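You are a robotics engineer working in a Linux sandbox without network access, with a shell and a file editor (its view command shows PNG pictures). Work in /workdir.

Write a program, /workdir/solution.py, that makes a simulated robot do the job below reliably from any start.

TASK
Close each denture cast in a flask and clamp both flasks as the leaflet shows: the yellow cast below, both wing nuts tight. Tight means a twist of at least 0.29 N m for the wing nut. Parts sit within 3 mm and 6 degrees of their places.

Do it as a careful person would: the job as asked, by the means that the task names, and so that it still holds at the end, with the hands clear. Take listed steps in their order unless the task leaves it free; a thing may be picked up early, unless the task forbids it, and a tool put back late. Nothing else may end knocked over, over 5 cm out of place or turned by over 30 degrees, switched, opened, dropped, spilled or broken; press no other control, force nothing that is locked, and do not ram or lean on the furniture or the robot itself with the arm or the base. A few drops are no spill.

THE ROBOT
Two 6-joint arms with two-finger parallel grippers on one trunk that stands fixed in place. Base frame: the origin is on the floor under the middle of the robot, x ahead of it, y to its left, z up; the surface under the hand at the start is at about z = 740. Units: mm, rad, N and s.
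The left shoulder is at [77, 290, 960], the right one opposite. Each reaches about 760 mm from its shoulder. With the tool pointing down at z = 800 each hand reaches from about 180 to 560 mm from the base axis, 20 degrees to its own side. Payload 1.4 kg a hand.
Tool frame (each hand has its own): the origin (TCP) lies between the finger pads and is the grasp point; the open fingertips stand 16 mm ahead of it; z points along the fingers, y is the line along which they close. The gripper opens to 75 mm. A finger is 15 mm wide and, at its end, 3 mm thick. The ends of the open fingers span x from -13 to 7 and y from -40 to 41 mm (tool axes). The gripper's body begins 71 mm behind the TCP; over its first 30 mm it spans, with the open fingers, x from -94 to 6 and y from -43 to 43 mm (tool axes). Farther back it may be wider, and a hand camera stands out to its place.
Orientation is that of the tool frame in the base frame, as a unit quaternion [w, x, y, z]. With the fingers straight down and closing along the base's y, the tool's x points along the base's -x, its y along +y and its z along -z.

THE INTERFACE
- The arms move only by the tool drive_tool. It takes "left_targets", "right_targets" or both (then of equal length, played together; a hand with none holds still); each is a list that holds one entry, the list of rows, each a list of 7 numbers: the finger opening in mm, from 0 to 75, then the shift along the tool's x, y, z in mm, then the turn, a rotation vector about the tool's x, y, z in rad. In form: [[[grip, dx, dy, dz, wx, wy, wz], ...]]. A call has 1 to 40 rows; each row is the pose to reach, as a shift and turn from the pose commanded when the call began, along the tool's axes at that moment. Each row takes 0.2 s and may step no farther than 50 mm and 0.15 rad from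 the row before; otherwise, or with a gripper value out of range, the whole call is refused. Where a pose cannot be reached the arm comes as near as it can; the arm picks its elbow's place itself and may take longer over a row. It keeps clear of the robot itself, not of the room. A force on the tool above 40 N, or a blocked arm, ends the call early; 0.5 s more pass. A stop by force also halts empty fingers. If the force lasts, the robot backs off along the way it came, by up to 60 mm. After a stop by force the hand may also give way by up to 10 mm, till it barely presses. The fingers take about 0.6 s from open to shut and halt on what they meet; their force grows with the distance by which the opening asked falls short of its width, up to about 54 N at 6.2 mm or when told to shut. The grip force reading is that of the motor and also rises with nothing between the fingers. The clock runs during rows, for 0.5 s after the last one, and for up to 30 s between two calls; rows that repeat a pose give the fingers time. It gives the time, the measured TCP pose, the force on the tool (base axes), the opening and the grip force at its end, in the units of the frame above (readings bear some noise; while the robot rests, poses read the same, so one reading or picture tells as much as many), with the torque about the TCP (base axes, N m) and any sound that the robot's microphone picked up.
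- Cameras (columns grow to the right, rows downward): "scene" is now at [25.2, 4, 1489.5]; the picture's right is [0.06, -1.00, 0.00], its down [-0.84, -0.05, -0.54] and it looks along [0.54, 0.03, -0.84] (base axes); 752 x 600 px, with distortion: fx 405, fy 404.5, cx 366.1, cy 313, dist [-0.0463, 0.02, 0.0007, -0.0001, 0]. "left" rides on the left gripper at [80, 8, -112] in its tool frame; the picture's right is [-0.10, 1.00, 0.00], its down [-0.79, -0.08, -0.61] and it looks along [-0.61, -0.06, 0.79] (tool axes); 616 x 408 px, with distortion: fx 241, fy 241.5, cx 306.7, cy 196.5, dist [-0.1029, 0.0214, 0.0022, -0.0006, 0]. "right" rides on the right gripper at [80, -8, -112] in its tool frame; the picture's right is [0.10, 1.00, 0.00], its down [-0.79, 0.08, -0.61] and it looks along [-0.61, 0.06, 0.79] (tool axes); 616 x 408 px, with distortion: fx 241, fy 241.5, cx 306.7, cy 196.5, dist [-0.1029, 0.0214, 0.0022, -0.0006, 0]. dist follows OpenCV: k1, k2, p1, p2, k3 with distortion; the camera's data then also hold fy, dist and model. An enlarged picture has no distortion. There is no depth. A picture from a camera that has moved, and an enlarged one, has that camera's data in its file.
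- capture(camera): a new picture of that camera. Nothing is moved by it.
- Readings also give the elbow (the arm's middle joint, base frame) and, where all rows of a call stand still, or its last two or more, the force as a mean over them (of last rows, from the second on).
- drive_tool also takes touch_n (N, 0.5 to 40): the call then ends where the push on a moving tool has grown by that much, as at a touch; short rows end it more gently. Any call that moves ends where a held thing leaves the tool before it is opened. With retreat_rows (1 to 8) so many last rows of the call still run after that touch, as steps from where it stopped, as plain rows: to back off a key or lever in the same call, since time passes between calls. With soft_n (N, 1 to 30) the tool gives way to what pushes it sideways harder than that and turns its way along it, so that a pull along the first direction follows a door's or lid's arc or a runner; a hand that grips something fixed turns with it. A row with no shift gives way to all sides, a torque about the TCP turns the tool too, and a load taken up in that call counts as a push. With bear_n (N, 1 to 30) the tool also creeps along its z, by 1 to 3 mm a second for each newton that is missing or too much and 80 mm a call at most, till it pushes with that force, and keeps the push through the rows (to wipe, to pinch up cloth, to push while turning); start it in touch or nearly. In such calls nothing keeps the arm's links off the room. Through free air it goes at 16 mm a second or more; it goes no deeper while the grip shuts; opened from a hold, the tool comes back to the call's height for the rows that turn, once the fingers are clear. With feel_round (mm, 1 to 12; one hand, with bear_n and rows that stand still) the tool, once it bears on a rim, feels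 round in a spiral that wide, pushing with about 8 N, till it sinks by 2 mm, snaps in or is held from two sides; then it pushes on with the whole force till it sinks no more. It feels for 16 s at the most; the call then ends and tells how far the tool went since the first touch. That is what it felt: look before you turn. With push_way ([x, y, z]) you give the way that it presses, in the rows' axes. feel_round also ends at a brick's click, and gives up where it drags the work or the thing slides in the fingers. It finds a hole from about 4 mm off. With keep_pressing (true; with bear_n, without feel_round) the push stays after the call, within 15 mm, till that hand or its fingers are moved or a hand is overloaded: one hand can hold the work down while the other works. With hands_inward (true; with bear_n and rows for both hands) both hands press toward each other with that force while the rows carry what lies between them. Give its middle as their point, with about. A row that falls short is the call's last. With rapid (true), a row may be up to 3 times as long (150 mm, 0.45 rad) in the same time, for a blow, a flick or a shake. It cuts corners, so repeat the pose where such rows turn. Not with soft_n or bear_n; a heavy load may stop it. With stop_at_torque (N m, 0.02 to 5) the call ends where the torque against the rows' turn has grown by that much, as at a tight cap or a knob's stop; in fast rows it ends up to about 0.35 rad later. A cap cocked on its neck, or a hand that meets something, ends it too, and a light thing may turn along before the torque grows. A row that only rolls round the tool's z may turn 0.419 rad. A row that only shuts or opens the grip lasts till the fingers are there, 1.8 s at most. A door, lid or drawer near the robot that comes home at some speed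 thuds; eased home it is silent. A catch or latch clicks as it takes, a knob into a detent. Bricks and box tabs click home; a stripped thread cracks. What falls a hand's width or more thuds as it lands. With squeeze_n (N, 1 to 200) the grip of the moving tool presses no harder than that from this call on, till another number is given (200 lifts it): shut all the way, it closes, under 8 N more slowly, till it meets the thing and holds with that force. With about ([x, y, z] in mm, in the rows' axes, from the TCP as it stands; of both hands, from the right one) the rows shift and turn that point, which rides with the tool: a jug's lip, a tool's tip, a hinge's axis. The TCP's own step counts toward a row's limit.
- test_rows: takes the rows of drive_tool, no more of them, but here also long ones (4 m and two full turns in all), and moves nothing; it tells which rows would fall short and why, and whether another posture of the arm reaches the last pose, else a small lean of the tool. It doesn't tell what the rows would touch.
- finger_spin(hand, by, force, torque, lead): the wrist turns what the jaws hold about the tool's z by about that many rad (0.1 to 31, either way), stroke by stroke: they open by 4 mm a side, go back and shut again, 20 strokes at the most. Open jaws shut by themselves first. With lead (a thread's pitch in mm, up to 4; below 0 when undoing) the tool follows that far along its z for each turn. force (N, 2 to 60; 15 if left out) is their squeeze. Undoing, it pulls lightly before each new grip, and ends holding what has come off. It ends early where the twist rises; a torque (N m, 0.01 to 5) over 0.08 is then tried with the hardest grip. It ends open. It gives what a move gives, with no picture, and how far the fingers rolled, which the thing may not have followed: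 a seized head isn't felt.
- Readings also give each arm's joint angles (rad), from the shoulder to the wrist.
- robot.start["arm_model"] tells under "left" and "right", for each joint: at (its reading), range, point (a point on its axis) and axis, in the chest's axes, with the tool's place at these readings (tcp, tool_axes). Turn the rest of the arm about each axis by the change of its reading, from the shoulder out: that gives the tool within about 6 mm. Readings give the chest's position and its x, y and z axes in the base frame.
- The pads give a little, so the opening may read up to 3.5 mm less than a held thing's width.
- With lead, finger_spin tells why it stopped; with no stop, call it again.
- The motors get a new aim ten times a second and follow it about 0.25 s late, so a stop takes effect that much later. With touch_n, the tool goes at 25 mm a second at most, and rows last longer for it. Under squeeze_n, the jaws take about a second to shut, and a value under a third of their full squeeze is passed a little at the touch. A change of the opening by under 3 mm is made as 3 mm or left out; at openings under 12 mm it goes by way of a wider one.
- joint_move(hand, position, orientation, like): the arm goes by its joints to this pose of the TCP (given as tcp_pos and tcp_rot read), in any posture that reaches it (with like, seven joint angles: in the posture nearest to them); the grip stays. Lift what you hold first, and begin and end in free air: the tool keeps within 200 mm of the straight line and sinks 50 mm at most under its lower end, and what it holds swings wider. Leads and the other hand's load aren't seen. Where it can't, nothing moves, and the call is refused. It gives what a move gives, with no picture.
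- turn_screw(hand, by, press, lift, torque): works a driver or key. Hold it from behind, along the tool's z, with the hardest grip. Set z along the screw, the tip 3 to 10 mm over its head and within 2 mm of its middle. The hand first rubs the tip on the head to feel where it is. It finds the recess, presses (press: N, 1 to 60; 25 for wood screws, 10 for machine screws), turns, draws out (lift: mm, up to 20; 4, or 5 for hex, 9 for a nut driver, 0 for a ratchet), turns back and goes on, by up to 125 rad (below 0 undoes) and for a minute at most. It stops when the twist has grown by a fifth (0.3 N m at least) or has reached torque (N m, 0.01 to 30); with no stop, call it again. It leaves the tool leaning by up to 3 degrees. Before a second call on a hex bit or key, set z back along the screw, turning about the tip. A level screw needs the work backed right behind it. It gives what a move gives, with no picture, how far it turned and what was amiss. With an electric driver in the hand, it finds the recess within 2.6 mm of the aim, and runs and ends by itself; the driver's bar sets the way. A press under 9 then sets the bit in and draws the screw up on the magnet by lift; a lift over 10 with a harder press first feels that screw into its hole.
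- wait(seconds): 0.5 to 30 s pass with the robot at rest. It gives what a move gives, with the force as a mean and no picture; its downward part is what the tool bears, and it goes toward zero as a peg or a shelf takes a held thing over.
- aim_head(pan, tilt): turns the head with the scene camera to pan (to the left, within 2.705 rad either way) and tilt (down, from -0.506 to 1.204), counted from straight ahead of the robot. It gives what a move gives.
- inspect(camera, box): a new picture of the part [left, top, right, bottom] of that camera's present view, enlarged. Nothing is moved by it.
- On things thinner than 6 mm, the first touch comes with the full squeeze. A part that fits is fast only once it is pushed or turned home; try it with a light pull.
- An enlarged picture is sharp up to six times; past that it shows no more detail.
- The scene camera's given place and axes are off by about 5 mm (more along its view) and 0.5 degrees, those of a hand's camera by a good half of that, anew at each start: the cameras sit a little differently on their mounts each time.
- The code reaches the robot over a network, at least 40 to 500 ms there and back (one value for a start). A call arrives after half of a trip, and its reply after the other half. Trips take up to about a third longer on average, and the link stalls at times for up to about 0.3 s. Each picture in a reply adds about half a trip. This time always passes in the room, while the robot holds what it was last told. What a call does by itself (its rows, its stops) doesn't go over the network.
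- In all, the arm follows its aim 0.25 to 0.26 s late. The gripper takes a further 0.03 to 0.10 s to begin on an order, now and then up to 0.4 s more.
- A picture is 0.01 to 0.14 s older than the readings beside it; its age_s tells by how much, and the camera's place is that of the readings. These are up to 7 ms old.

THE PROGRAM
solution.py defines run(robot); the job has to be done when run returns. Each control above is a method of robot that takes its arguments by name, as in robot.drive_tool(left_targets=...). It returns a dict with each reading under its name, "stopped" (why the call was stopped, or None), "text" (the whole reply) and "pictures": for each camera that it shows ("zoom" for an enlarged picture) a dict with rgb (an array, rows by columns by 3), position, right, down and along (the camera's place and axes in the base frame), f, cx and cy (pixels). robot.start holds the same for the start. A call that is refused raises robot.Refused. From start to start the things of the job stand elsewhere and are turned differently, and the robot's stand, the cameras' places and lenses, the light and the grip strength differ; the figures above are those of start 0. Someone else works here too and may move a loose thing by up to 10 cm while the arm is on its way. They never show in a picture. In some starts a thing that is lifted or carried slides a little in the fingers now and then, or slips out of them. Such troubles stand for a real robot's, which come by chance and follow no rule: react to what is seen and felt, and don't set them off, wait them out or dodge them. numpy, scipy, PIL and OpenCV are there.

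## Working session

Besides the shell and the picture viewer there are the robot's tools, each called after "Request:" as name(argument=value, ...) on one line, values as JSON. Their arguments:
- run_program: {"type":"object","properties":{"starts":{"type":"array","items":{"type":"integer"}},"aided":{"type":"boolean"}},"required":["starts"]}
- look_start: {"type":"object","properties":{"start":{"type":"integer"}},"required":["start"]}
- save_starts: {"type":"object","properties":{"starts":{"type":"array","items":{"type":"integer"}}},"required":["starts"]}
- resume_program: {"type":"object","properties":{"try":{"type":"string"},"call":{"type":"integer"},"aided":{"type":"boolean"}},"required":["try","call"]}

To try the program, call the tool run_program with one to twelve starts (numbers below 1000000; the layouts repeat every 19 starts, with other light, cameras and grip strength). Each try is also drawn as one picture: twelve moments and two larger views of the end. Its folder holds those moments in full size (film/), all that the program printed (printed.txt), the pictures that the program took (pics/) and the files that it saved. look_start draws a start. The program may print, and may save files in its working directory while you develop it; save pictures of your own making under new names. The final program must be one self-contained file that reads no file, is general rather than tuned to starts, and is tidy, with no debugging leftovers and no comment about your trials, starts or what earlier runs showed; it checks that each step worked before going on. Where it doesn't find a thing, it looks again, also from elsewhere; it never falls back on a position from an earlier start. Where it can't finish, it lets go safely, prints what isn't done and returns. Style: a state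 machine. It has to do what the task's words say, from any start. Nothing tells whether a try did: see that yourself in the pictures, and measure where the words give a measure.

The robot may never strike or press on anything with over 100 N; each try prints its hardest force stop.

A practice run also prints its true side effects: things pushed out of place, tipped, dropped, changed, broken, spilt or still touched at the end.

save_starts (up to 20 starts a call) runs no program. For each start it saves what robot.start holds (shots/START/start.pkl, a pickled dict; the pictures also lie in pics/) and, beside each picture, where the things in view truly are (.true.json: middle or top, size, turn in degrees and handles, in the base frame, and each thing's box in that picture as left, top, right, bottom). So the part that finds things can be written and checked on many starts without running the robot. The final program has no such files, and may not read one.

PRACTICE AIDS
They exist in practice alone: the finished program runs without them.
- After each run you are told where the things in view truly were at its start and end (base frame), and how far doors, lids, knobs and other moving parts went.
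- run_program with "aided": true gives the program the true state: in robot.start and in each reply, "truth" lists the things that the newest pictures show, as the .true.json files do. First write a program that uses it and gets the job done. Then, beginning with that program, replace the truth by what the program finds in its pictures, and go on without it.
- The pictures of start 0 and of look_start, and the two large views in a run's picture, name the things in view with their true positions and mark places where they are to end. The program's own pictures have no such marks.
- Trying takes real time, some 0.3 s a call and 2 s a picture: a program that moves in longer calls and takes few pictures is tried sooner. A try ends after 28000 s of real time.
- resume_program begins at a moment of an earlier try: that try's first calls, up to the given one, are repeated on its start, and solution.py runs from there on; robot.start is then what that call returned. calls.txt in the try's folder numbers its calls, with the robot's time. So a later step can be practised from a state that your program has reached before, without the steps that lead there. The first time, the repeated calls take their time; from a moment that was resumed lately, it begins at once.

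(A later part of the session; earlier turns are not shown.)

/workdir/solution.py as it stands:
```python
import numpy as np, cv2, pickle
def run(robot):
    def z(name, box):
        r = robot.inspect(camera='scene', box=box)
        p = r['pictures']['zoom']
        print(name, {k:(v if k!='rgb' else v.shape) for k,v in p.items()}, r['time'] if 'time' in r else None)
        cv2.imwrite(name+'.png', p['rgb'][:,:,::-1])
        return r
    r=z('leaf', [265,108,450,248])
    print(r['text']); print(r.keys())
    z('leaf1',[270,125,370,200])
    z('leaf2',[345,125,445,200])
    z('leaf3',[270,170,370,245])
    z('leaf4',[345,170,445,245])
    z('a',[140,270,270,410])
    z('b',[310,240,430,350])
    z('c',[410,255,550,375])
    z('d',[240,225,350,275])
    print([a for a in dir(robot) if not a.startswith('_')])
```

View /workdir/m1.png

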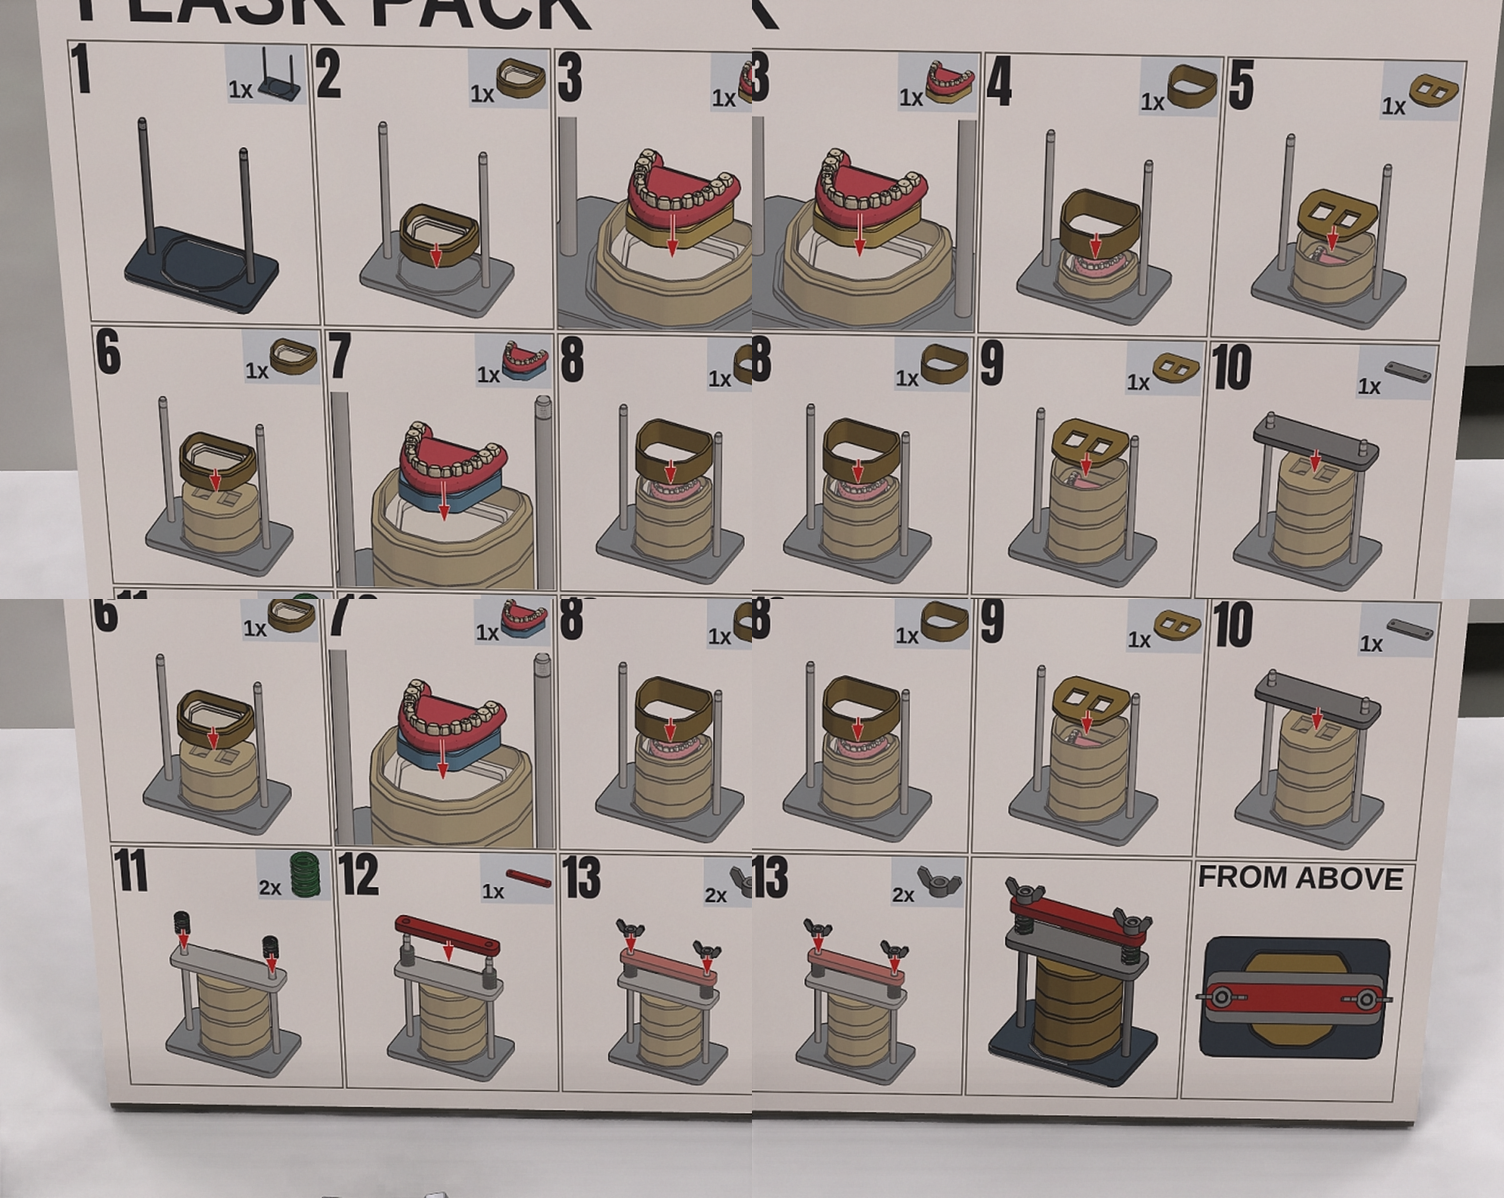

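View /workdir/m2.png

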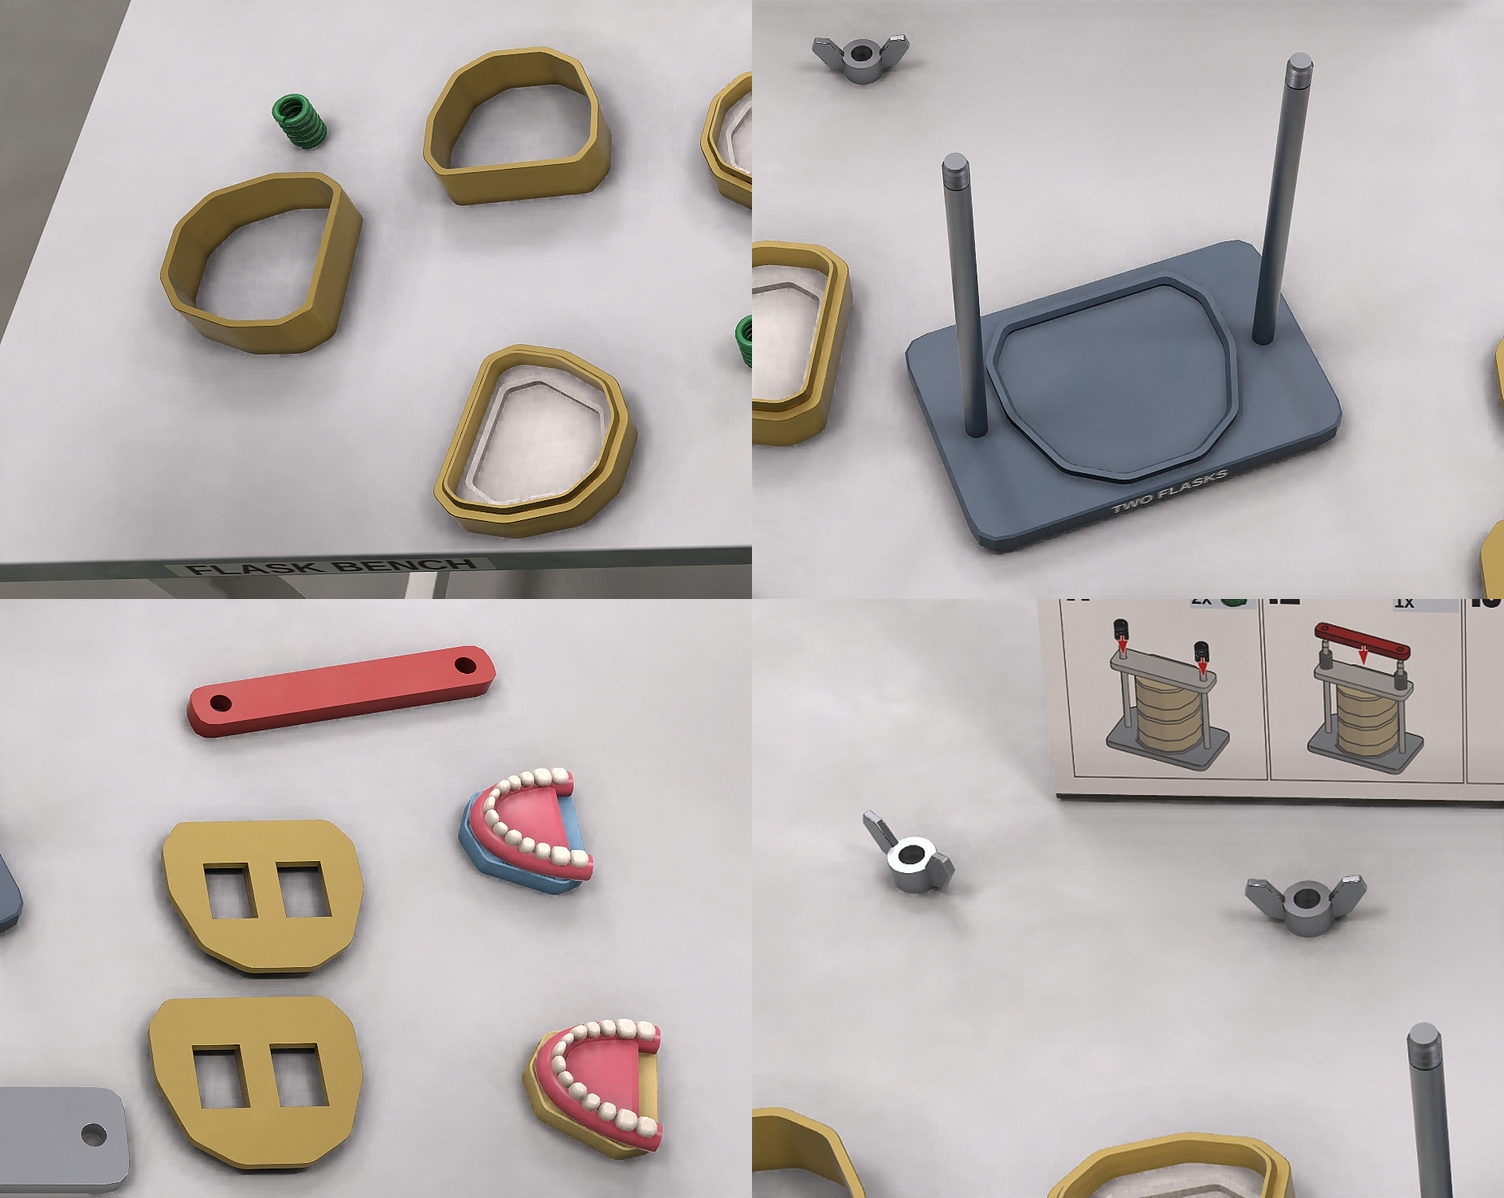

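View /workdir/runs/003_start7/film.png

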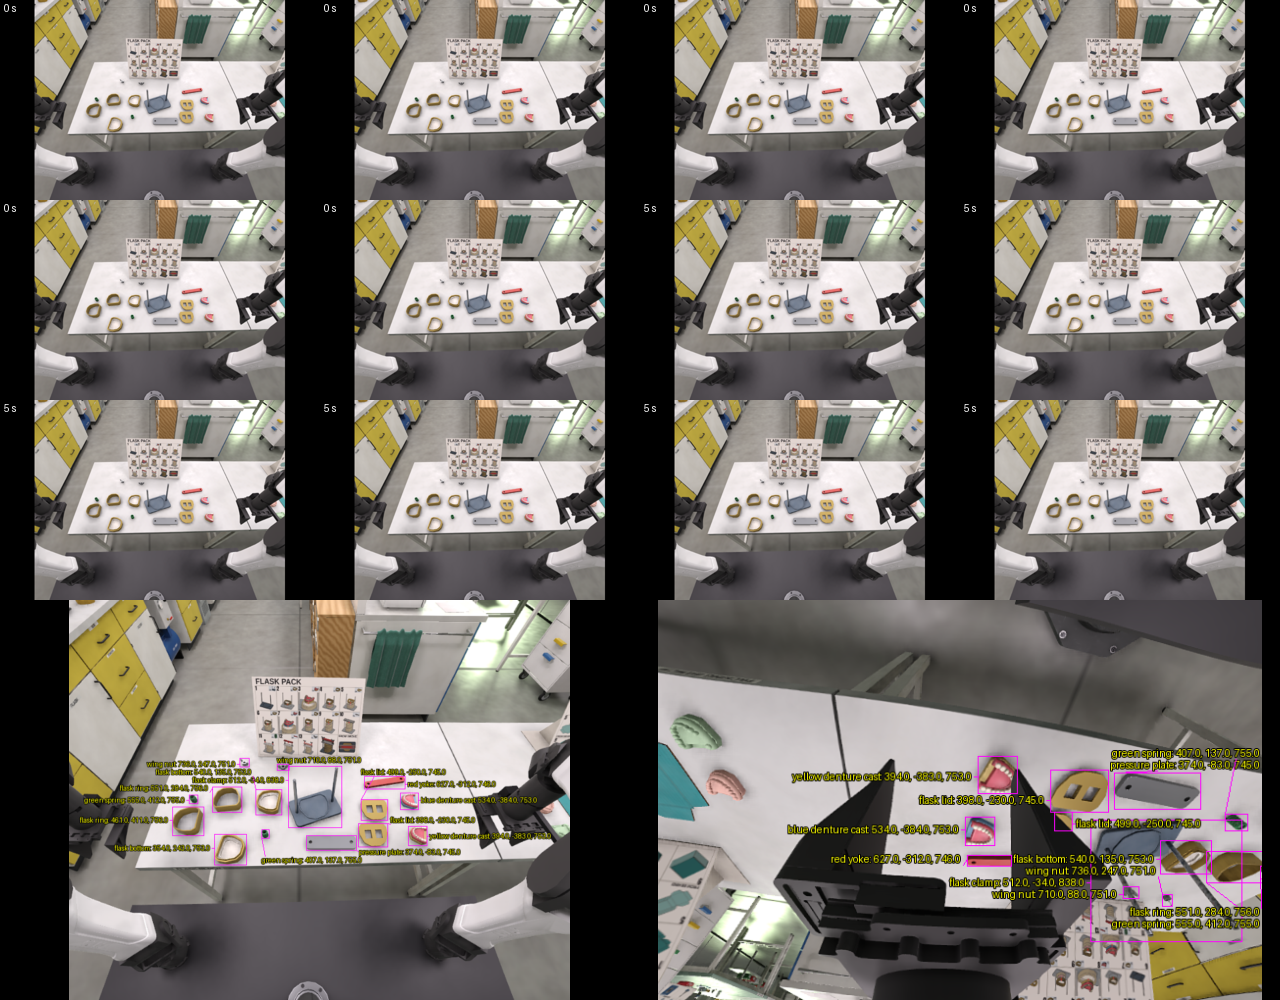

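```bash
mkdir -p /workdir/dev; cd /workdir/dev; cat > kin0.py <<'E'
import numpy as np, cv2, pickle, time, math
from scipy.spatial.transform import Rotation as Rot
def rv(v): return Rot.from_rotvec(v).as_matrix()
def logr(R): return Rot.from_matrix(R).as_rotvec()
def pose(R,p):
    T=np.eye(4);T[:3,:3]=R;T[:3,3]=p;return T
def q2R(q): return Rot.from_quat([q[1],q[2],q[3],q[0]]).as_matrix()
def rd(r,h): return pose(q2R(r[h+'_tcp_rot']),r[h+'_tcp_pos'])
DOWN=np.diag([-1.,1,-1])
def Rz(a): return rv([0,0,a])
class H:
    def __init__(s,robot):
        s.r=robot; s.cmd={h:rd(robot.start,h) for h in('left','right')}; s.g={'left':75,'right':75}; s.log=[]
    def go(s,h,T,g=None,step=30,ast=0.12,hold=0,**kw):
        if g is not None: s.g[h]=g
        D=np.linalg.inv(s.cmd[h])@T; w=logr(D[:3,:3]); p=D[:3,3]
        n=max(1,math.ceil(np.linalg.norm(p)/step),math.ceil(np.linalg.norm(w)/ast))
        rows=[[s.g[h],*(p*min(k,n)/n),*(w*min(k,n)/n)] for k in range(1,n+1+hold)]
        t=time.time()
        r=s.r.drive_tool(**{h+'_targets':[[list(map(float,x)) for x in rows]]},**kw)
        s.cmd[h]=T.copy()
        E=np.linalg.inv(T)@rd(r,h)
        print('go',h,n,'real %.1f'%(time.time()-t),'t',r['time'],'err',np.round(rd(r,h)[:3,3]-T[:3,3],1),np.round(np.degrees(T[:3,:3]@logr(E[:3,:3])),2),'F',r[h+'_ft_force'],r['stopped'],list(r.get('pictures',{})))
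        return r
E
cat kin0.py > ../solution.py; cat >> ../solution.py <<'E'
def run(robot):
    m=H(robot)
    import os; print(os.getcwd(), os.listdir('.'), os.path.exists('/workdir/dev'), os.cpu_count())
    r=m.go('left',pose(DOWN,[400,330,900]))
    print(r['text']); print(r.keys()); print(type(r['pictures']))
    r=m.go('left',pose(DOWN,[400,330,900]))
    r=m.go('left',pose(DOWN,[400,330,860]))
    r=m.go('left',pose(DOWN,[400,330,830]))
    for k in range(6): r=m.go('left',pose(DOWN,[400+k+1,330,830]))
    for k in range(6): r=m.go('left',pose(DOWN,[405-k,330,830]))
    for k in range(6): r=m.go('left',pose(DOWN,[400,331+k,830]))
    for k in range(6): r=m.go('left',pose(DOWN,[400,335-k,830]))
    t=time.time(); r=robot.capture(camera='left'); print(time.time()-t, r['text'], r.keys())
    t=time.time(); r=robot.inspect(camera='left',box=[200,80,400,220]); print(time.time()-t, r['text'], r['pictures']['zoom']['rgb'].shape)
    t=time.time(); r=robot.wait(seconds=0.5); print(time.time()-t, r['text'])
    r=robot.test_rows(left_targets=[[[75,-300,0,0,0,0,0]]]); print(r)
E
```

```text
(no output)
```

Request:
run_program(starts=[7])

```text
start 7: the program ran to its end; ended at 34 s after 32 calls; force stops 0; side effects: none; picture: runs/004_start7/film.png
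truly, at the start (base frame, mm): flask clamp middle [512.0, -34.0, 838.0], turned -70.0 degrees; flask bottom middle [354.0, 243.0, 753.0], turned -10.0 degrees; yellow denture cast middle [394.0, -383.0, 753.0], turned 165.0 degrees; flask ring middle [461.0, 411.0, 756.0], turned -180.0 degrees; flask lid middle [398.0, -230.0, 745.0], turned -90.0 degrees; flask bottom middle [540.0, 135.0, 753.0], turned 172.0 degrees; blue denture cast middle [534.0, -384.0, 753.0], turned 177.0 degrees; flask ring middle [551.0, 284.0, 756.0], turned 96.0 degrees; flask lid middle [499.0, -250.0, 745.0], turned -90.0 degrees; pressure plate middle [374.0, -83.0, 745.0], turned -91.0 degrees; red yoke middle [627.0, -312.0, 746.0], turned 100.0 degrees; green spring middle [555.0, 412.0, 755.0], turned 171.0 degrees; green spring middle [407.0, 137.0, 755.0], turned -74.0 degrees; wing nut middle [736.0, 247.0, 751.0], turned 52.0 degrees; wing nut middle [710.0, 88.0, 751.0], turned 92.0 degrees
truly, at the end (base frame, mm): flask clamp middle [512.0, -34.0, 838.0], turned -70.0 degrees; flask bottom middle [354.0, 243.0, 753.0], turned -10.0 degrees; yellow denture cast middle [394.0, -383.0, 753.0], turned 165.0 degrees; flask ring middle [461.0, 411.0, 756.0], turned -180.0 degrees; flask lid middle [398.0, -230.0, 745.0], turned -90.0 degrees; flask bottom middle [540.0, 135.0, 753.0], turned 172.0 degrees; blue denture cast middle [534.0, -384.0, 753.0], turned 177.0 degrees; flask ring middle [551.0, 284.0, 756.0], turned 96.0 degrees; flask lid middle [499.0, -250.0, 745.0], turned -90.0 degrees; pressure plate middle [374.0, -83.0, 745.0], turned -91.0 degrees; red yoke middle [627.0, -312.0, 746.0], turned 100.0 degrees; green spring middle [555.0, 412.0, 755.0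], turned 171.0 degrees; green spring middle [407.0, 137.0, 755.0], turned -74.0 degrees; wing nut middle [736.0, 247.0, 751.0], turned 52.0 degrees; wing nut middle [710.0, 88.0, 751.0], turned 92.0 degrees
 0.2] None []
go left 1 real 0.6 t 19.5 err [-0.5  1.4  4.6] [ 0.23  0.34 -0.46] F [1.0, -0.6, 1.0] None []
go left 1 real 0.6 t 20.6 err [-0.6  0.4  4.5] [ 0.23  0.34 -0.46] F [1.6, 0.0, 0.6] None []
go left 1 real 0.6 t 21.7 err [-0.9  0.1  4.3] [ 0.23  0.46 -0.23] F [0.4, 0.0, 1.3] None []
go left 1 real 0.9 t 22.8 err [-0.9 -0.6  4.2] [ 0.23  0.46 -0.23] F [0.8, 0.2, 0.5] None []
go left 1 real 0.6 t 23.8 err [-1.1 -1.   4.2] [ 0.23  0.46 -0.23] F [1.0, 0.0, 0.6] None []
go left 1 real 0.6 t 24.9 err [-1.1 -1.9  4.1] [ 0.23  0.46 -0.23] F [0.5, -0.7, 0.2] None []
go left 1 real 0.6 t 26.0 err [-1.2 -0.9  4. ] [ 0.23  0.46 -0.23] F [0.0, 0.6, 1.0] None []
go left 1 real 0.5 t 27.1 err [-1.2  0.1  3.9] [ 0.23  0.46 -0.23] F [1.6, 0.3, 0.7] None []
go left 1 real 0.8 t 28.1 err [-1.2  0.6  3.9] [ 0.23  0.46 -0.23] F [1.2, 0.0, 0.7] None []
go left 1 real 0.5 t 29.2 err [-1.2  1.   3.8] [ 0.23  0.46 -0.34] F [0.5, 0.2, 1.3] None []
go left 1 real 0.5 t 30.3 err [-1.1  1.   3.6] [ 0.23  0.46 -0.34] F [1.1, 0.7, 1.3] None []
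go left 1 real 0.5 t 31.3 err [-1.1  1.8  3.5] [ 0.23  0.46 -0.34] F [-0.4, 0.1, 1.4] None []
0.6771445274353027 taken dict_keys(['stopped', 'text', 'taken', 'pictures'])
0.669867992401123 2.82 times; it has an f, cx and cy of its own (411, 616, 3)
0.9293520450592041 time: 33.8
left_tcp_pos: [398.9, 331.7, 833.4]
left_tcp_rot: [-0.004, 0.003, 1.0, 0.002]
left_ft_force: [0.3, -0.2, 0.7]
left_mean force: [0.48, 0.27, 0.59]
left_wrist_torque: [0.0, 0.05, -0.06]
left_opening: 75.0
left_finger_force: 0.0
left_joint angles: [-0.08, 0.557, 0.0, 1.709, 0.885, 1.574, -0.087]
left_elbow: [219.0, 313.1, 1183.8]
right_tcp_pos: [262.8, -460.9, 965.5]
right_tcp_rot: [-0.009, 0.005, 1.0, 0.003]
right_ft_force: [0.2, 1.1, -0.1]
right_mean force: [-0.01, 0.22, 0.25]
right_wrist_torque: [0.03, -0.02, 0.0]
right_opening: 75.0
right_finger_force: 0.0
right_joint angles: [-0.578, 0.105, 0.0, 1.775, 1.279, 1.576, -0.567]
right_elbow: [99.9, -326.1, 1223.0]
chest position: [-0.0, 0.0, 960.0]
chest axes: [[1.0, 0.0, 0.0], [0.0, 1.0, 0.0], [0.0, 0.0, 1.0]]
head pan, tilt: [-0.03, 1.002]
{'stopped': None, 'text': 'left hand would fall short: row 1 (row 1: joint 4 at its end (1 is at the shoulder); short by 158.0 mm and 0.0 rad; no clear posture reaches the last pose from here)', 'left hand would fall short': 'row 1 (row 1: joint 4 at its end (1 is at the shoulder); short by 158.0 mm and 0.0 rad; no clear posture reaches the last pose from here)', 'pictures': {}}
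```

```bash
cd /workdir; head -c 5000 runs/004_start7/printed.txt; ls runs/004_start7/pics
```

```text
/workdir/runs/004_start7 ['.link', 'solution.py', 'printed.txt', 'pics'] True 2
go left 7 real 1.1 t 2.1 err [-10.7   2.2   4.9] [ 0.11  1.26 -1.03] F [-4.1, 0.5, -0.3] None []
time: 2.1
left_tcp_pos: [389.3, 332.2, 904.9]
left_tcp_rot: [-0.011, 0.009, 1.0, 0.001]
left_ft_force: [-4.1, 0.5, -0.3]
left_wrist_torque: [0.01, 0.08, -0.02]
left_opening: 75.0
left_finger_force: 0.0
left_joint angles: [-0.082, 0.445, 0.0, 1.583, 1.136, 1.576, -0.099]
left_elbow: [193.0, 310.8, 1198.0]
right_tcp_pos: [262.8, -460.9, 965.5]
right_tcp_rot: [-0.009, 0.005, 1.0, 0.003]
right_ft_force: [0.0, -0.2, -0.4]
right_wrist_torque: [0.0, 0.0, -0.05]
right_opening: 75.0
right_finger_force: 0.1
right_joint angles: [-0.576, 0.105, 0.0, 1.775, 1.279, 1.576, -0.567]
right_elbow: [99.9, -326.1, 1223.0]
left joints allow a turn about the tool's z of: [2.094, -2.094]
chest position: [-0.0, 0.0, 960.0]
chest axes: [[1.0, 0.0, 0.0], [0.0, 1.0, 0.0], [0.0, 0.0, 1.0]]
head pan, tilt: [-0.03, 1.002]
dict_keys(['stopped', 'text', 'time', 'left_tcp_pos', 'left_tcp_rot', 'left_ft_force', 'left_wrist_torque', 'left_opening', 'left_finger_force', 'left_joint angles', 'left_elbow', 'right_tcp_pos', 'right_tcp_rot', 'right_ft_force', 'right_wrist_torque', 'right_opening', 'right_finger_force', 'right_joint angles', 'right_elbow', "left joints allow a turn about the tool's z of", 'chest position', 'chest axes', 'head pan, tilt', 'pictures'])
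<class 'dict'>
go left 1 real 0.5 t 3.2 err [-9.8  1.6  5. ] [ 0.23  1.26 -0.46] F [-3.6, -0.4, -0.2] None []
go left 2 real 0.6 t 4.5 err [-4.   2.3 10.3] [ 0.23  0.46 -0.46] F [0.3, -0.5, 1.0] None []
go left 1 real 0.5 t 5.5 err [-5.6  2.2  9.1] [ 0.23  0.92 -0.46] F [-0.4, 0.5, 1.1] None []
go left 1 real 0.8 t 6.6 err [-2.2  2.5  8.3] [ 0.34 -0.11 -0.46] F [-0.8, 0.1, 1.5] None []
go left 1 real 0.5 t 7.7 err [-3.4  2.5  7.6] [ 0.34  0.   -0.46] F [-2.2, 0.2, 0.4] None []
go left 1 real 0.5 t 8.8 err [-4.6  2.4  6.6] [ 0.23  0.23 -0.46] F [-3.1, 0.3, 1.8] None []
go left 1 real 0.5 t 9.8 err [-5.8  2.1  5.4] [ 0.23  0.34 -0.46] F [-2.2, 0.0, 0.9] None []
go left 1 real 0.6 t 10.9 err [-7.2  2.1  4. ] [ 0.23  0.69 -0.46] F [-3.2, -0.8, -0.3] None []
go left 1 real 0.8 t 12.0 err [-7.2  2.1  4.5] [ 0.23  0.46 -0.46] F [-4.2, -1.4, -0.5] None []
go left 1 real 0.5 t 13.1 err [-5.3  2.   4.7] [ 0.23  0.34 -0.46] F [-3.0, 1.0, 1.2] None []
go left 1 real 0.5 t 14.1 err [-4.2  2.   4.7] [ 0.23  0.34 -0.46] F [-3.3, 0.1, 0.6] None []
go left 1 real 0.6 t 15.2 err [-3.2  2.   4.7] [ 0.23  0.34 -0.46] F [-1.7, -0.1, 0.4] None []
go left 1 real 0.5 t 16.3 err [-2.2  2.   4.7] [ 0.23  0.34 -0.46] F [-1.4, 0.9, 1.5] None []
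go left 1 real 0.9 t 17.4 err [-1.2  2.   4.7] [ 0.23  0.34 -0.34] F [0.0, 0.3, 0.9] None []
go left 1 real 0.6 t 18.4 err [-0.3  2.1  4.7] [ 0.23  0.34 -0.46] F [1.3, 0.8, 0.2] None []
go left 1 real 0.6 t 19.5 err [-0.5  1.4  4.6] [ 0.23  0.34 -0.46] F [1.0, -0.6, 1.0] None []
go left 1 real 0.6 t 20.6 err [-0.6  0.4  4.5] [ 0.23  0.34 -0.46] F [1.6, 0.0, 0.6] None []
go left 1 real 0.6 t 21.7 err [-0.9  0.1  4.3] [ 0.23  0.46 -0.23] F [0.4, 0.0, 1.3] None []
go left 1 real 0.9 t 22.8 err [-0.9 -0.6  4.2] [ 0.23  0.46 -0.23] F [0.8, 0.2, 0.5] None []
go left 1 real 0.6 t 23.8 err [-1.1 -1.   4.2] [ 0.23  0.46 -0.23] F [1.0, 0.0, 0.6] None []
go left 1 real 0.6 t 24.9 err [-1.1 -1.9  4.1] [ 0.23  0.46 -0.23] F [0.5, -0.7, 0.2] None []
go left 1 real 0.6 t 26.0 err [-1.2 -0.9  4. ] [ 0.23  0.46 -0.23] F [0.0, 0.6, 1.0] None []
go left 1 real 0.5 t 27.1 err [-1.2  0.1  3.9] [ 0.23  0.46 -0.23] F [1.6, 0.3, 0.7] None []
go left 1 real 0.8 t 28.1 err [-1.2  0.6  3.9] [ 0.23  0.46 -0.23] F [1.2, 0.0, 0.7] None []
go left 1 real 0.5 t 29.2 err [-1.2  1.   3.8] [ 0.23  0.46 -0.34] F [0.5, 0.2, 1.3] None []
go left 1 real 0.5 t 30.3 err [-1.1  1.   3.6] [ 0.23  0.46 -0.34] F [1.1, 0.7, 1.3] None []
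go left 1 real 0.5 t 31.3 err [-1.1  1.8  3.5] [ 0.23  0.46 -0.34] F [-0.4, 0.1, 1.4] None []
0.6771445274353027 taken dict_keys(['stopped', 'text', 'taken', 'pictures'])
0.669867992401123 2.82 times; it has an f, cx and cy of its own (411, 616, 3)
0.9293520450592041 time: 33.8
left_tcp_pos: [398.9, 331.7, 833.4]
left_tcp_rot: [-0.004, 0.003, 1.0, 0.002]
left_ft_force: [0.3, -0.2, 0.7]
left_mean force: [0.48, 0.27, 0.59]
left_wrist_torque: [0.0, 0.05, -0.06]
left_opening: 75.0
left_finger_force: 0.0
left_joint angles: [-0.08, 0.557, 0.0, 1.709, 0.885, 1.574, -0.087]
left_elbow: [219.0, 313.1, 1183.8]
right_tcp_pos: [262.8, -460.9, 965.5]
right_tcp_rot: [-0.009, 0.005, 1.0, 0.003]
right_ft_force: [0.2, 1.1, -0.1]
right_mean force: [-0.01, 0.22, 0.25]
right_wrist_torque: [0.03, -0.02, 0.0]
right_opening: 75.0
right_finger_force: 0.0
right_joint angles: [-0.578, 0.105, 0.0, 1.775, 1.279, 1.576, -0.567]
right_elbow: [99.9, -326.1, 1223.0]
chest position: [-0.0, 0.0, 960.0]
chest axes: [[1.0, 0.0, 0.0], [0.0, 1.0, 0.0], [0.0, 0.0, 1.0]]
head pan, tilt: [-0.03, 1.002]
{'stopped': None, 'text': 'left hand would fall sh000_left.json
000_left.png
000_right.json
000_right.png
000_scene.json
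000_scene.png
034_left.json
034_left.png
035_zoom.json
035_zoom.png
```

```bash
cd /workdir/dev; cat > t1.py <<'E'
from kin0 import *
for s in [7,0,1]:
    st=pickle.load(open(f'../shots/{s}/start.pkl','rb'))
    for h in ['left','right']:
        m=st['arm_model'][h]
        def fk(q,upto=7):
            T=np.eye(4)
            for j in range(upto):
                if j==2: continue
                a=np.array(m['axis'][j]);a/=np.linalg.norm(a);p=np.array(m['point'][j])
                R=rv(a*(q[j]-m['at'][j]));T=T@pose(R,p-R@p)
            return T
        M=pose(np.array(m['tool_axes']).T,m['tcp'])
        q0=[0,0,0,np.pi/2,np.pi/2,np.pi/2,0]
        print(s,h,st['chest position'],st['chest axes'][0])
        for j in range(7):
            if j==2: continue
            T=fk(q0,j); print(j,np.round(T[:3,:3]@m['point'][j]+T[:3,3],1),np.round(T[:3,:3]@m['axis'][j],3))
        print(np.round(fk(q0)@M,3)[:3])
        if s==7 and h=='left':
            print((fk([-0.08, 0.557, 0.0, 1.709, 0.885, 1.574, -0.087])@M)[:3,3], (fk([-0.082, 0.445, 0.0, 1.583, 1.136, 1.576, -0.099])@M)[:3,3])
E
python3 t1.py | head -48; python3 - <<'E'
import pickle
for s in range(19):
    st=pickle.load(open(f'/workdir/shots/{s}/start.pkl','rb'))
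    p=st['pictures']
    print(s,st['left_tcp_pos'],st['right_tcp_pos'],st['head pan, tilt'],p['scene']['position'],p['scene']['f'],p['left']['f'],p['right']['f'],p['left']['cx'],p['left']['cy'],st['chest position'])
E
```

```text
7 left [-0.0, 0.0, 960.0] [1.0, -0.0004, 0.0]
0 [ 60.  300.  -40.9] [ 0.  0. -1.]
1 [ 80. 300.   0.] [-0.  1.  0.]
3 [ 80. 300. 264.] [-0.  1. -0.]
4 [325. 300. 324.] [-0.  1. -0.]
5 [364.5 300.  250. ] [1. 0. 0.]
6 [325.  300.  214.7] [-0. -0.  1.]
[[ -1.     -0.      0.    280.99 ]
 [ -0.      1.      0.    300.055]
 [ -0.      0.     -1.     83.745]]
[ 398.57408962  331.5833306  -126.57907697] [389.24859525 332.35976882 -55.21471313]
7 right [-0.0, 0.0, 960.0] [1.0, -0.0004, 0.0]
0 [  60.  -300.   -40.9] [0. 0. 1.]
1 [  80. -300.   -0.] [0. 1. 0.]
3 [  80.  -299.9  263.9] [ 0.  1. -0.]
4 [ 325. -300.  324.] [ 0.  1. -0.]
5 [ 364.5 -300.   250. ] [-1.  0.  0.]
6 [ 325.  -300.   214.7] [-0. -0. -1.]
[[  -1.       0.      -0.     280.97 ]
 [   0.       1.      -0.    -300.077]
 [   0.      -0.      -1.      83.663]]
0 left [-0.0, 0.2, 960.1] [1.0, -0.0004, 0.0]
0 [ 60.  300.  -40.9] [ 0.  0. -1.]
1 [ 80. 300.   0.] [-0.  1.  0.]
3 [ 80. 300. 264.] [-0.  1.  0.]
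4 [325. 300. 324.] [-0.  1.  0.]
5 [364.5 300.  250. ] [ 1.  0. -0.]
6 [325.  300.  214.7] [ 0. -0.  1.]
[[ -1.     -0.     -0.    280.947]
 [ -0.      1.      0.    300.066]
 [  0.      0.     -1.     83.649]]
0 right [-0.0, 0.2, 960.1] [1.0, -0.0004, 0.0]
0 [  60.  -300.   -40.9] [0. 0. 1.]
1 [  80. -300.    0.] [0. 1. 0.]
3 [  80.  -299.9  264. ] [ 0.  1. -0.]
4 [ 325.  -300.   324.1] [0. 1. 0.]
5 [ 364.5 -300.1  250. ] [-1.  0. -0.]
6 [ 325.  -300.   214.7] [ 0. -0. -1.]
[[  -1.       0.       0.     280.972]
 [   0.       1.      -0.    -300.03 ]
 [  -0.      -0.      -1.      83.752]]
1 left [0.0, 0.0, 959.9] [1.0, 0.0, 0.0]
0 [ 60.  300.  -40.9] [ 0.  0. -1.]
1 [ 80. 300.   0.] [-0.  1.  0.]
3 [ 80.  300.  264.1] [-0.  1.  0.]
4 [325. 300. 324.] [-0.  1. -0.]
5 [364.5 300.  250. ] [1. 0. 0.]
6 [325.  300.  214.7] [0. 0. 1.]
0 [305.6, 130.4, 968.8] [307.8, -121.7, 990.5] [0.056, 1.004] [  25.2    4.  1489.5] 405.0 241.0 241.0 306.7 196.5 [-0.0, 0.2, 960.1]
1 [300.6, 147.2, 1027.0] [314.4, -102.7, 969.3] [-0.005, 1.056] [ 2.1800e+01 -3.0000e-01  1.4859e+03] 321.6 241.0 241.0 306.7 196.5 [0.0, 0.0, 959.9]
2 [271.5, 445.5, 964.4] [333.9, -210.3, 967.2] [-0.129, 0.962] [  27.5   -9.6 1492.6] 359.1 241.0 241.0 306.7 196.5 [0.0, 0.1, 960.0]
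3 [265.3, 457.2, 993.7] [313.4, -117.4, 968.7] [-0.03, 1.107] [  18.2   -2.  1482.6] 313.0 241.0 241.0 306.7 196.5 [-0.2, 0.0, 960.0]
4 [303.9, 383.3, 966.8] [329.4, -286.7, 1013.2] [-0.36, 0.918] [  25.8  -27.1 1495.9] 319.8 241.0 241.0 306.7 196.5 [-0.0, 0.2, 960.1]
5 [290.3, 413.3, 965.1] [352.4, -295.2, 968.1] [-0.035, 1.063] [  21.3   -2.4 1485.4] 402.5 241.0 241.0 306.7 196.5 [0.0, -0.0, 959.9]
6 [304.6, 258.2, 1029.0] [291.4, -412.1, 965.4] [0.017, 0.918] [3.0800e+01 1.3000e+00 1.4959e+03] 338.0 241.0 241.0 306.7 196.5 [0.0, 0.0, 960.1]
7 [259.6, 463.2, 963.8] [262.7, -461.0, 965.5] [-0.03, 1.002] [  25.4   -2.1 1489.6] 367.6 241.0 241.0 306.7 196.5 [-0.0, 0.0, 960.0]
8 [269.6, 456.6, 964.1] [256.0, -475.3, 970.3] [-0.103, 1.136] [  15.8   -6.4 1480.6] 320.9 241.0 241.0 306.7 196.5 [0.2, 0.0, 960.0]
9 [246.0, 479.0, 965.0] [315.3, -105.7, 969.8] [0.059, 1.047] [  22.3    4.1 1486.4] 312.5 241.0 241.0 306.7 196.5 [-0.1, -0.1, 960.0]
10 [260.0, 462.2, 964.0] [312.3, -114.7, 968.0] [0.047, 1.009] [  24.9    3.4 1489.2] 346.7 241.0 241.0 306.7 196.5 [0.1, 0.1, 960.1]
11 [253.1, 475.6, 965.9] [271.0, -448.6, 1006.9] [-0.031, 0.894] [  32.    -2.5 1497.7] 354.7 241.0 241.0 306.7 196.5 [-0.0, -0.1, 960.0]
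12 [356.8, 300.6, 967.8] [295.0, -409.7, 964.4] [0.005, 0.927] [3.0200e+01 4.0000e-01 1.4952e+03] 332.7 241.0 241.0 306.7 196.5 [0.0, 0.0, 960.1]
13 [271.8, 451.6, 989.9] [349.4, -193.1, 967.9] [-0.11, 0.824] [  35.4   -8.9 1503.3] 357.1 241.0 241.0 306.7 196.5 [0.0, 0.1, 960.0]
14 [305.8, 377.9, 963.1] [281.2, -280.2, 999.5] [-0.316, 1.114] [  14.5  -19.8 1482.1] 396.1 241.0 241.0 306.7 196.5 [0.0, 0.1, 960.0]
15 [306.1, 372.5, 965.1] [283.3, -325.3, 1004.3] [-0.305, 1.155] [  11.8  -18.1 1479.5] 387.9 241.0 241.0 306.7 196.5 [-0.0, -0.2, 960.0]
16 [294.3, 411.1, 965.6] [320.2, -233.2, 968.4] [-0.216, 1.063] [  19.8  -14.5 1485.4] 407.4 241.0 241.0 306.7 196.5 [0.1, 0.1, 960.0]
17 [282.4, 427.2, 965.7] [311.8, -244.2, 967.7] [-0.047, 0.97] [  27.4   -3.6 1491.9] 311.2 241.0 241.0 306.7 196.5 [0.0, 0.0, 959.9]
18 [312.1, 350.4, 965.5] [256.7, -299.3, 967.3] [-0.403, 1.084] [  14.7  -25.9 1484. ] 368.4 241.0 241.0 306.7 196.5 [0.1, -0.1, 960.1]
```

```bash
cd /workdir/dev; cat > kin1.py <<'E'
from kin0 import *
def Ry(a): return rv([0,a,0])
def Rx(a): return rv([a,0,0])
SIDE={'left':1,'right':-1}
def fk(h,q):
    a,q1,q2,q3,b,c=q
    ph=q1+q2+q3-np.pi
    W=np.array([60,300*SIDE[h],960.])+Rz(a)@(np.array([20,0,0.])+Ry(q1)@[0,0,264.]+Ry(q1+q2-np.pi/2)@[245,0,60.]+Ry(ph)@[0,0,-74.])
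    R=Rz(a)@Ry(ph)@Rx(b)@Rz(c)@DOWN
    return pose(R,W+R@[44,0,166.3])
def ik(h,T):
    R=T[:3,:3];W=T[:3,3]-R@[44,0,166.3]-[60,300*SIDE[h],960.]
    a=math.atan2(W[1],W[0]); M=Rz(-a)@R@DOWN
    b=math.asin(-M[1,2]); ph=math.atan2(M[0,2],M[2,2]); c=math.atan2(M[1,0],M[1,1])
    r=math.hypot(W[0],W[1])-20+74*math.sin(ph); z=W[2]+74*math.cos(ph)
    L1,L2=264,math.hypot(245,60); d=math.hypot(r,z)
    ce=(d*d-L1*L1-L2*L2)/(2*L1*L2)
    if abs(ce)>1: return None
    e=math.acos(ce); q1=math.atan2(r,z)-math.atan2(L2*math.sin(e),L1+L2*ce); q2=e+math.atan2(60,245)
    return np.array([a,q1,q2,ph+np.pi-q1-q2,b,c])
def qread(r,h):
    q=r[h+'_joint angles'];s=SIDE[h]
    return np.array([-s*q[0],q[1],q[3],q[4],s*(q[5]-np.pi/2),s*q[6]])
def tool(p,yaw=0,pitch=0,roll=0): return pose(Rz(np.radians(yaw))@Ry(-np.radians(pitch))@Rz(np.radians(roll))@DOWN,p)
class Rec(H):
    def __init__(s,robot):
        super().__init__(robot); s.last=robot.start; s.n=0; s.data=[]
    def go(s,*a,**k):
        s.last=super().go(*a,**k); return s.last
    def shot(s,name,cam,box=None):
        r=s.r.capture(camera=cam) if box is None else s.r.inspect(camera=cam,box=[int(b) for b in box])
        p=dict(r['pictures'][cam if box is None else 'zoom']); cv2.imwrite(name+'.png',p.pop('rgb')[:,:,::-1])
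        p.update(name=name,cam=cam,reading={k:v for k,v in s.last.items() if k not in('pictures','text')},truth=r.get('truth'),box=box)
        s.data.append(p); pickle.dump(s.data,open('data.pkl','wb'))
    def zoomat(s,name,P,w=125):
        p=s.r.start['pictures']['scene']; d=np.array(P)-p['position']
        x,y=d@p['right']/(d@p['along']),d@p['down']/(d@p['along']); k=1+p['dist'][0]*(x*x+y*y)+p['dist'][1]*(x*x+y*y)**2
        u,v=p['cx']+p['f']*x*k,p['cy']+p['fy']*y*k
        s.shot(name,'scene',[u-w/2,v-w*.4,u+w/2,v+w*.4])
if __name__=='__main__' and False: pass
E
cat > t2.py <<'E'
from kin1 import *
st=pickle.load(open(f'../shots/0/start.pkl','rb'))
for h in SIDE:
    print(qread(st,h), ik(h,rd(st,h)), fk(h,qread(st,h))[:3,3], st[h+'_tcp_pos'])
for h,T in [('right',tool([534.6,-96,790],25,40)),('right',tool([534.6,-96,900],25,40)),('right',tool([434.6,-96,790],25,40)),('left',tool([354,243,800],0,0)),('left',tool([461,411,800],0,0)),('left',tool([540,135,800],-20,25)),('left',tool([555,412,790],10,25)),('left',tool([736,247,790],0,60)),('right',tool([398,-230,790],0,0)),('right',tool([627,-312,790],0,40))]:
    print(h,np.round(ik(h,T),2) if ik(h,T) is not None else None)
E
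python3 t2.py
```

```text
[-0.524       0.23        1.611       1.285      -0.01579633  0.506     ] [-0.52468295  0.23023101  1.61129457  1.28498486 -0.01443869  0.50679233] [305.66159081 130.37406343 968.96032268] [305.6, 130.4, 968.8]
[ 0.541       0.264       1.485       1.386       0.02079633 -0.524     ] [ 0.54028778  0.26346169  1.48522901  1.3852039   0.02099206 -0.52236907] [ 307.58269412 -121.54314006  990.4218953 ] [307.8, -121.7, 990.5]
right [ 0.4   0.73  1.74 -0.02  0.02  0.03]
right [0.4  0.54 1.57 0.33 0.02 0.03]
right [ 0.51  0.48  2.19 -0.23 -0.05 -0.06]
left [-0.17  0.48  1.98  0.68 -0.    0.17]
left [ 0.24  0.87  1.3   0.97 -0.   -0.24]
left [-0.33  0.83  1.39  0.48 -0.01 -0.02]
left [ 0.23  0.85  1.41  0.45 -0.02 -0.05]
left [-0.1   1.19  1.07 -0.16  0.08  0.05]
right [ 0.18  0.65  1.76  0.74 -0.   -0.18]
right [-0.02  0.9   1.42  0.12  0.02  0.02]
```

```bash
cd /workdir/dev; cat > mk.sh <<'E'
#!/bin/bash
# usage: mk.sh a.py b.py ... : concatenate into solution.py
cat "$@" | grep -v '^from \(kin0\|kin1\|geo\|vis\|arm\|mdl\) import' > /workdir/solution.py
E
chmod +x mk.sh; cat > e1.py <<'E'
def run(robot):
    m=Rec(robot)
    for i,t in enumerate(robot.start['truth']['things'] if isinstance(robot.start['truth'],dict) else robot.start['truth']):
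        c=list(t['centre'])
        if 'clamp' in t['name']:
            m.zoomat('s_clamp_base',[c[0],c[1],750]); m.zoomat('s_clamp_top',[c[0],c[1],900])
        else: m.zoomat('s_%s%d'%(t['name'].replace(' ','_'),i),c)
    def both(n,h):
        m.shot(n,h); m.shot(n+'_z',h,[180,60,440,240])
    m.go('left',tool([354,243,830],0,0)); both('h_bottom','left')
    m.go('left',tool([385,243,795],0,0)); both('h_bottom2','left')
    m.zoomat('g1',[385,243,860],160)
    m.go('left',tool([385,243,850],0,0,90)); m.zoomat('g2',[385,243,900],160)
    m.go('left',tool([385,243,850],0,0,-90),g=0); m.zoomat('g3',[385,243,900],160); both('h_closed','left')
    m.go('left',tool([461,411,830],0,0),g=75); both('h_ring','left')
    m.go('left',tool([555,412,800],10,25)); both('h_spring','left')
    m.go('left',tool([540,135,830],-20,25)); both('h_bottom3','left')
    m.go('left',tool([725,247,800],0,60)); both('h_nut','left')
    m.go('left',tool([450,350,900],0,0))
    m.go('right',tool([394,-383,850],0,0))
    m.go('right',tool([405,-383,800],0,0)); both('h_cast','right')
    m.go('right',tool([420,-230,800],0,0)); both('h_lid','right')
    m.go('right',tool([380,-83,800],0,0)); both('h_plate','right')
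    m.go('right',tool([420,-150,850],25,30))
    m.go('right',tool([470,-126,820],25,40)); both('h_clamp','right')
    m.go('right',tool([534.6,-96,790],25,40),step=15); both('h_clamp2','right')
    r=m.go('right',tool([534.6,-96,790],25,40),g=0); print(r['right_opening'],r['right_finger_force'])
    for k in range(1,9):
        r=m.go('right',tool([534.6+10*k,-96-3*k,790],25,40),step=5); print(r['right_wrist_torque'])
    m.zoomat('s_after',[560,-50,800],200)
    for k in range(1,6):
        r=m.go('right',tool([534.6+80,-96-24,790+6*k],25,40),step=5); print(r['right_wrist_torque'])
    m.zoomat('s_after2',[560,-50,800],200)
    m.go('right',tool([534.6+80,-96-24,790],25,40),step=5)
    m.go('right',tool([534.6+80,-96-24,790],25,40),g=60)
    m.go('right',tool([520,-165,850],25,40))
E
./mk.sh kin0.py kin1.py e1.py
```

```text
(no output)
```

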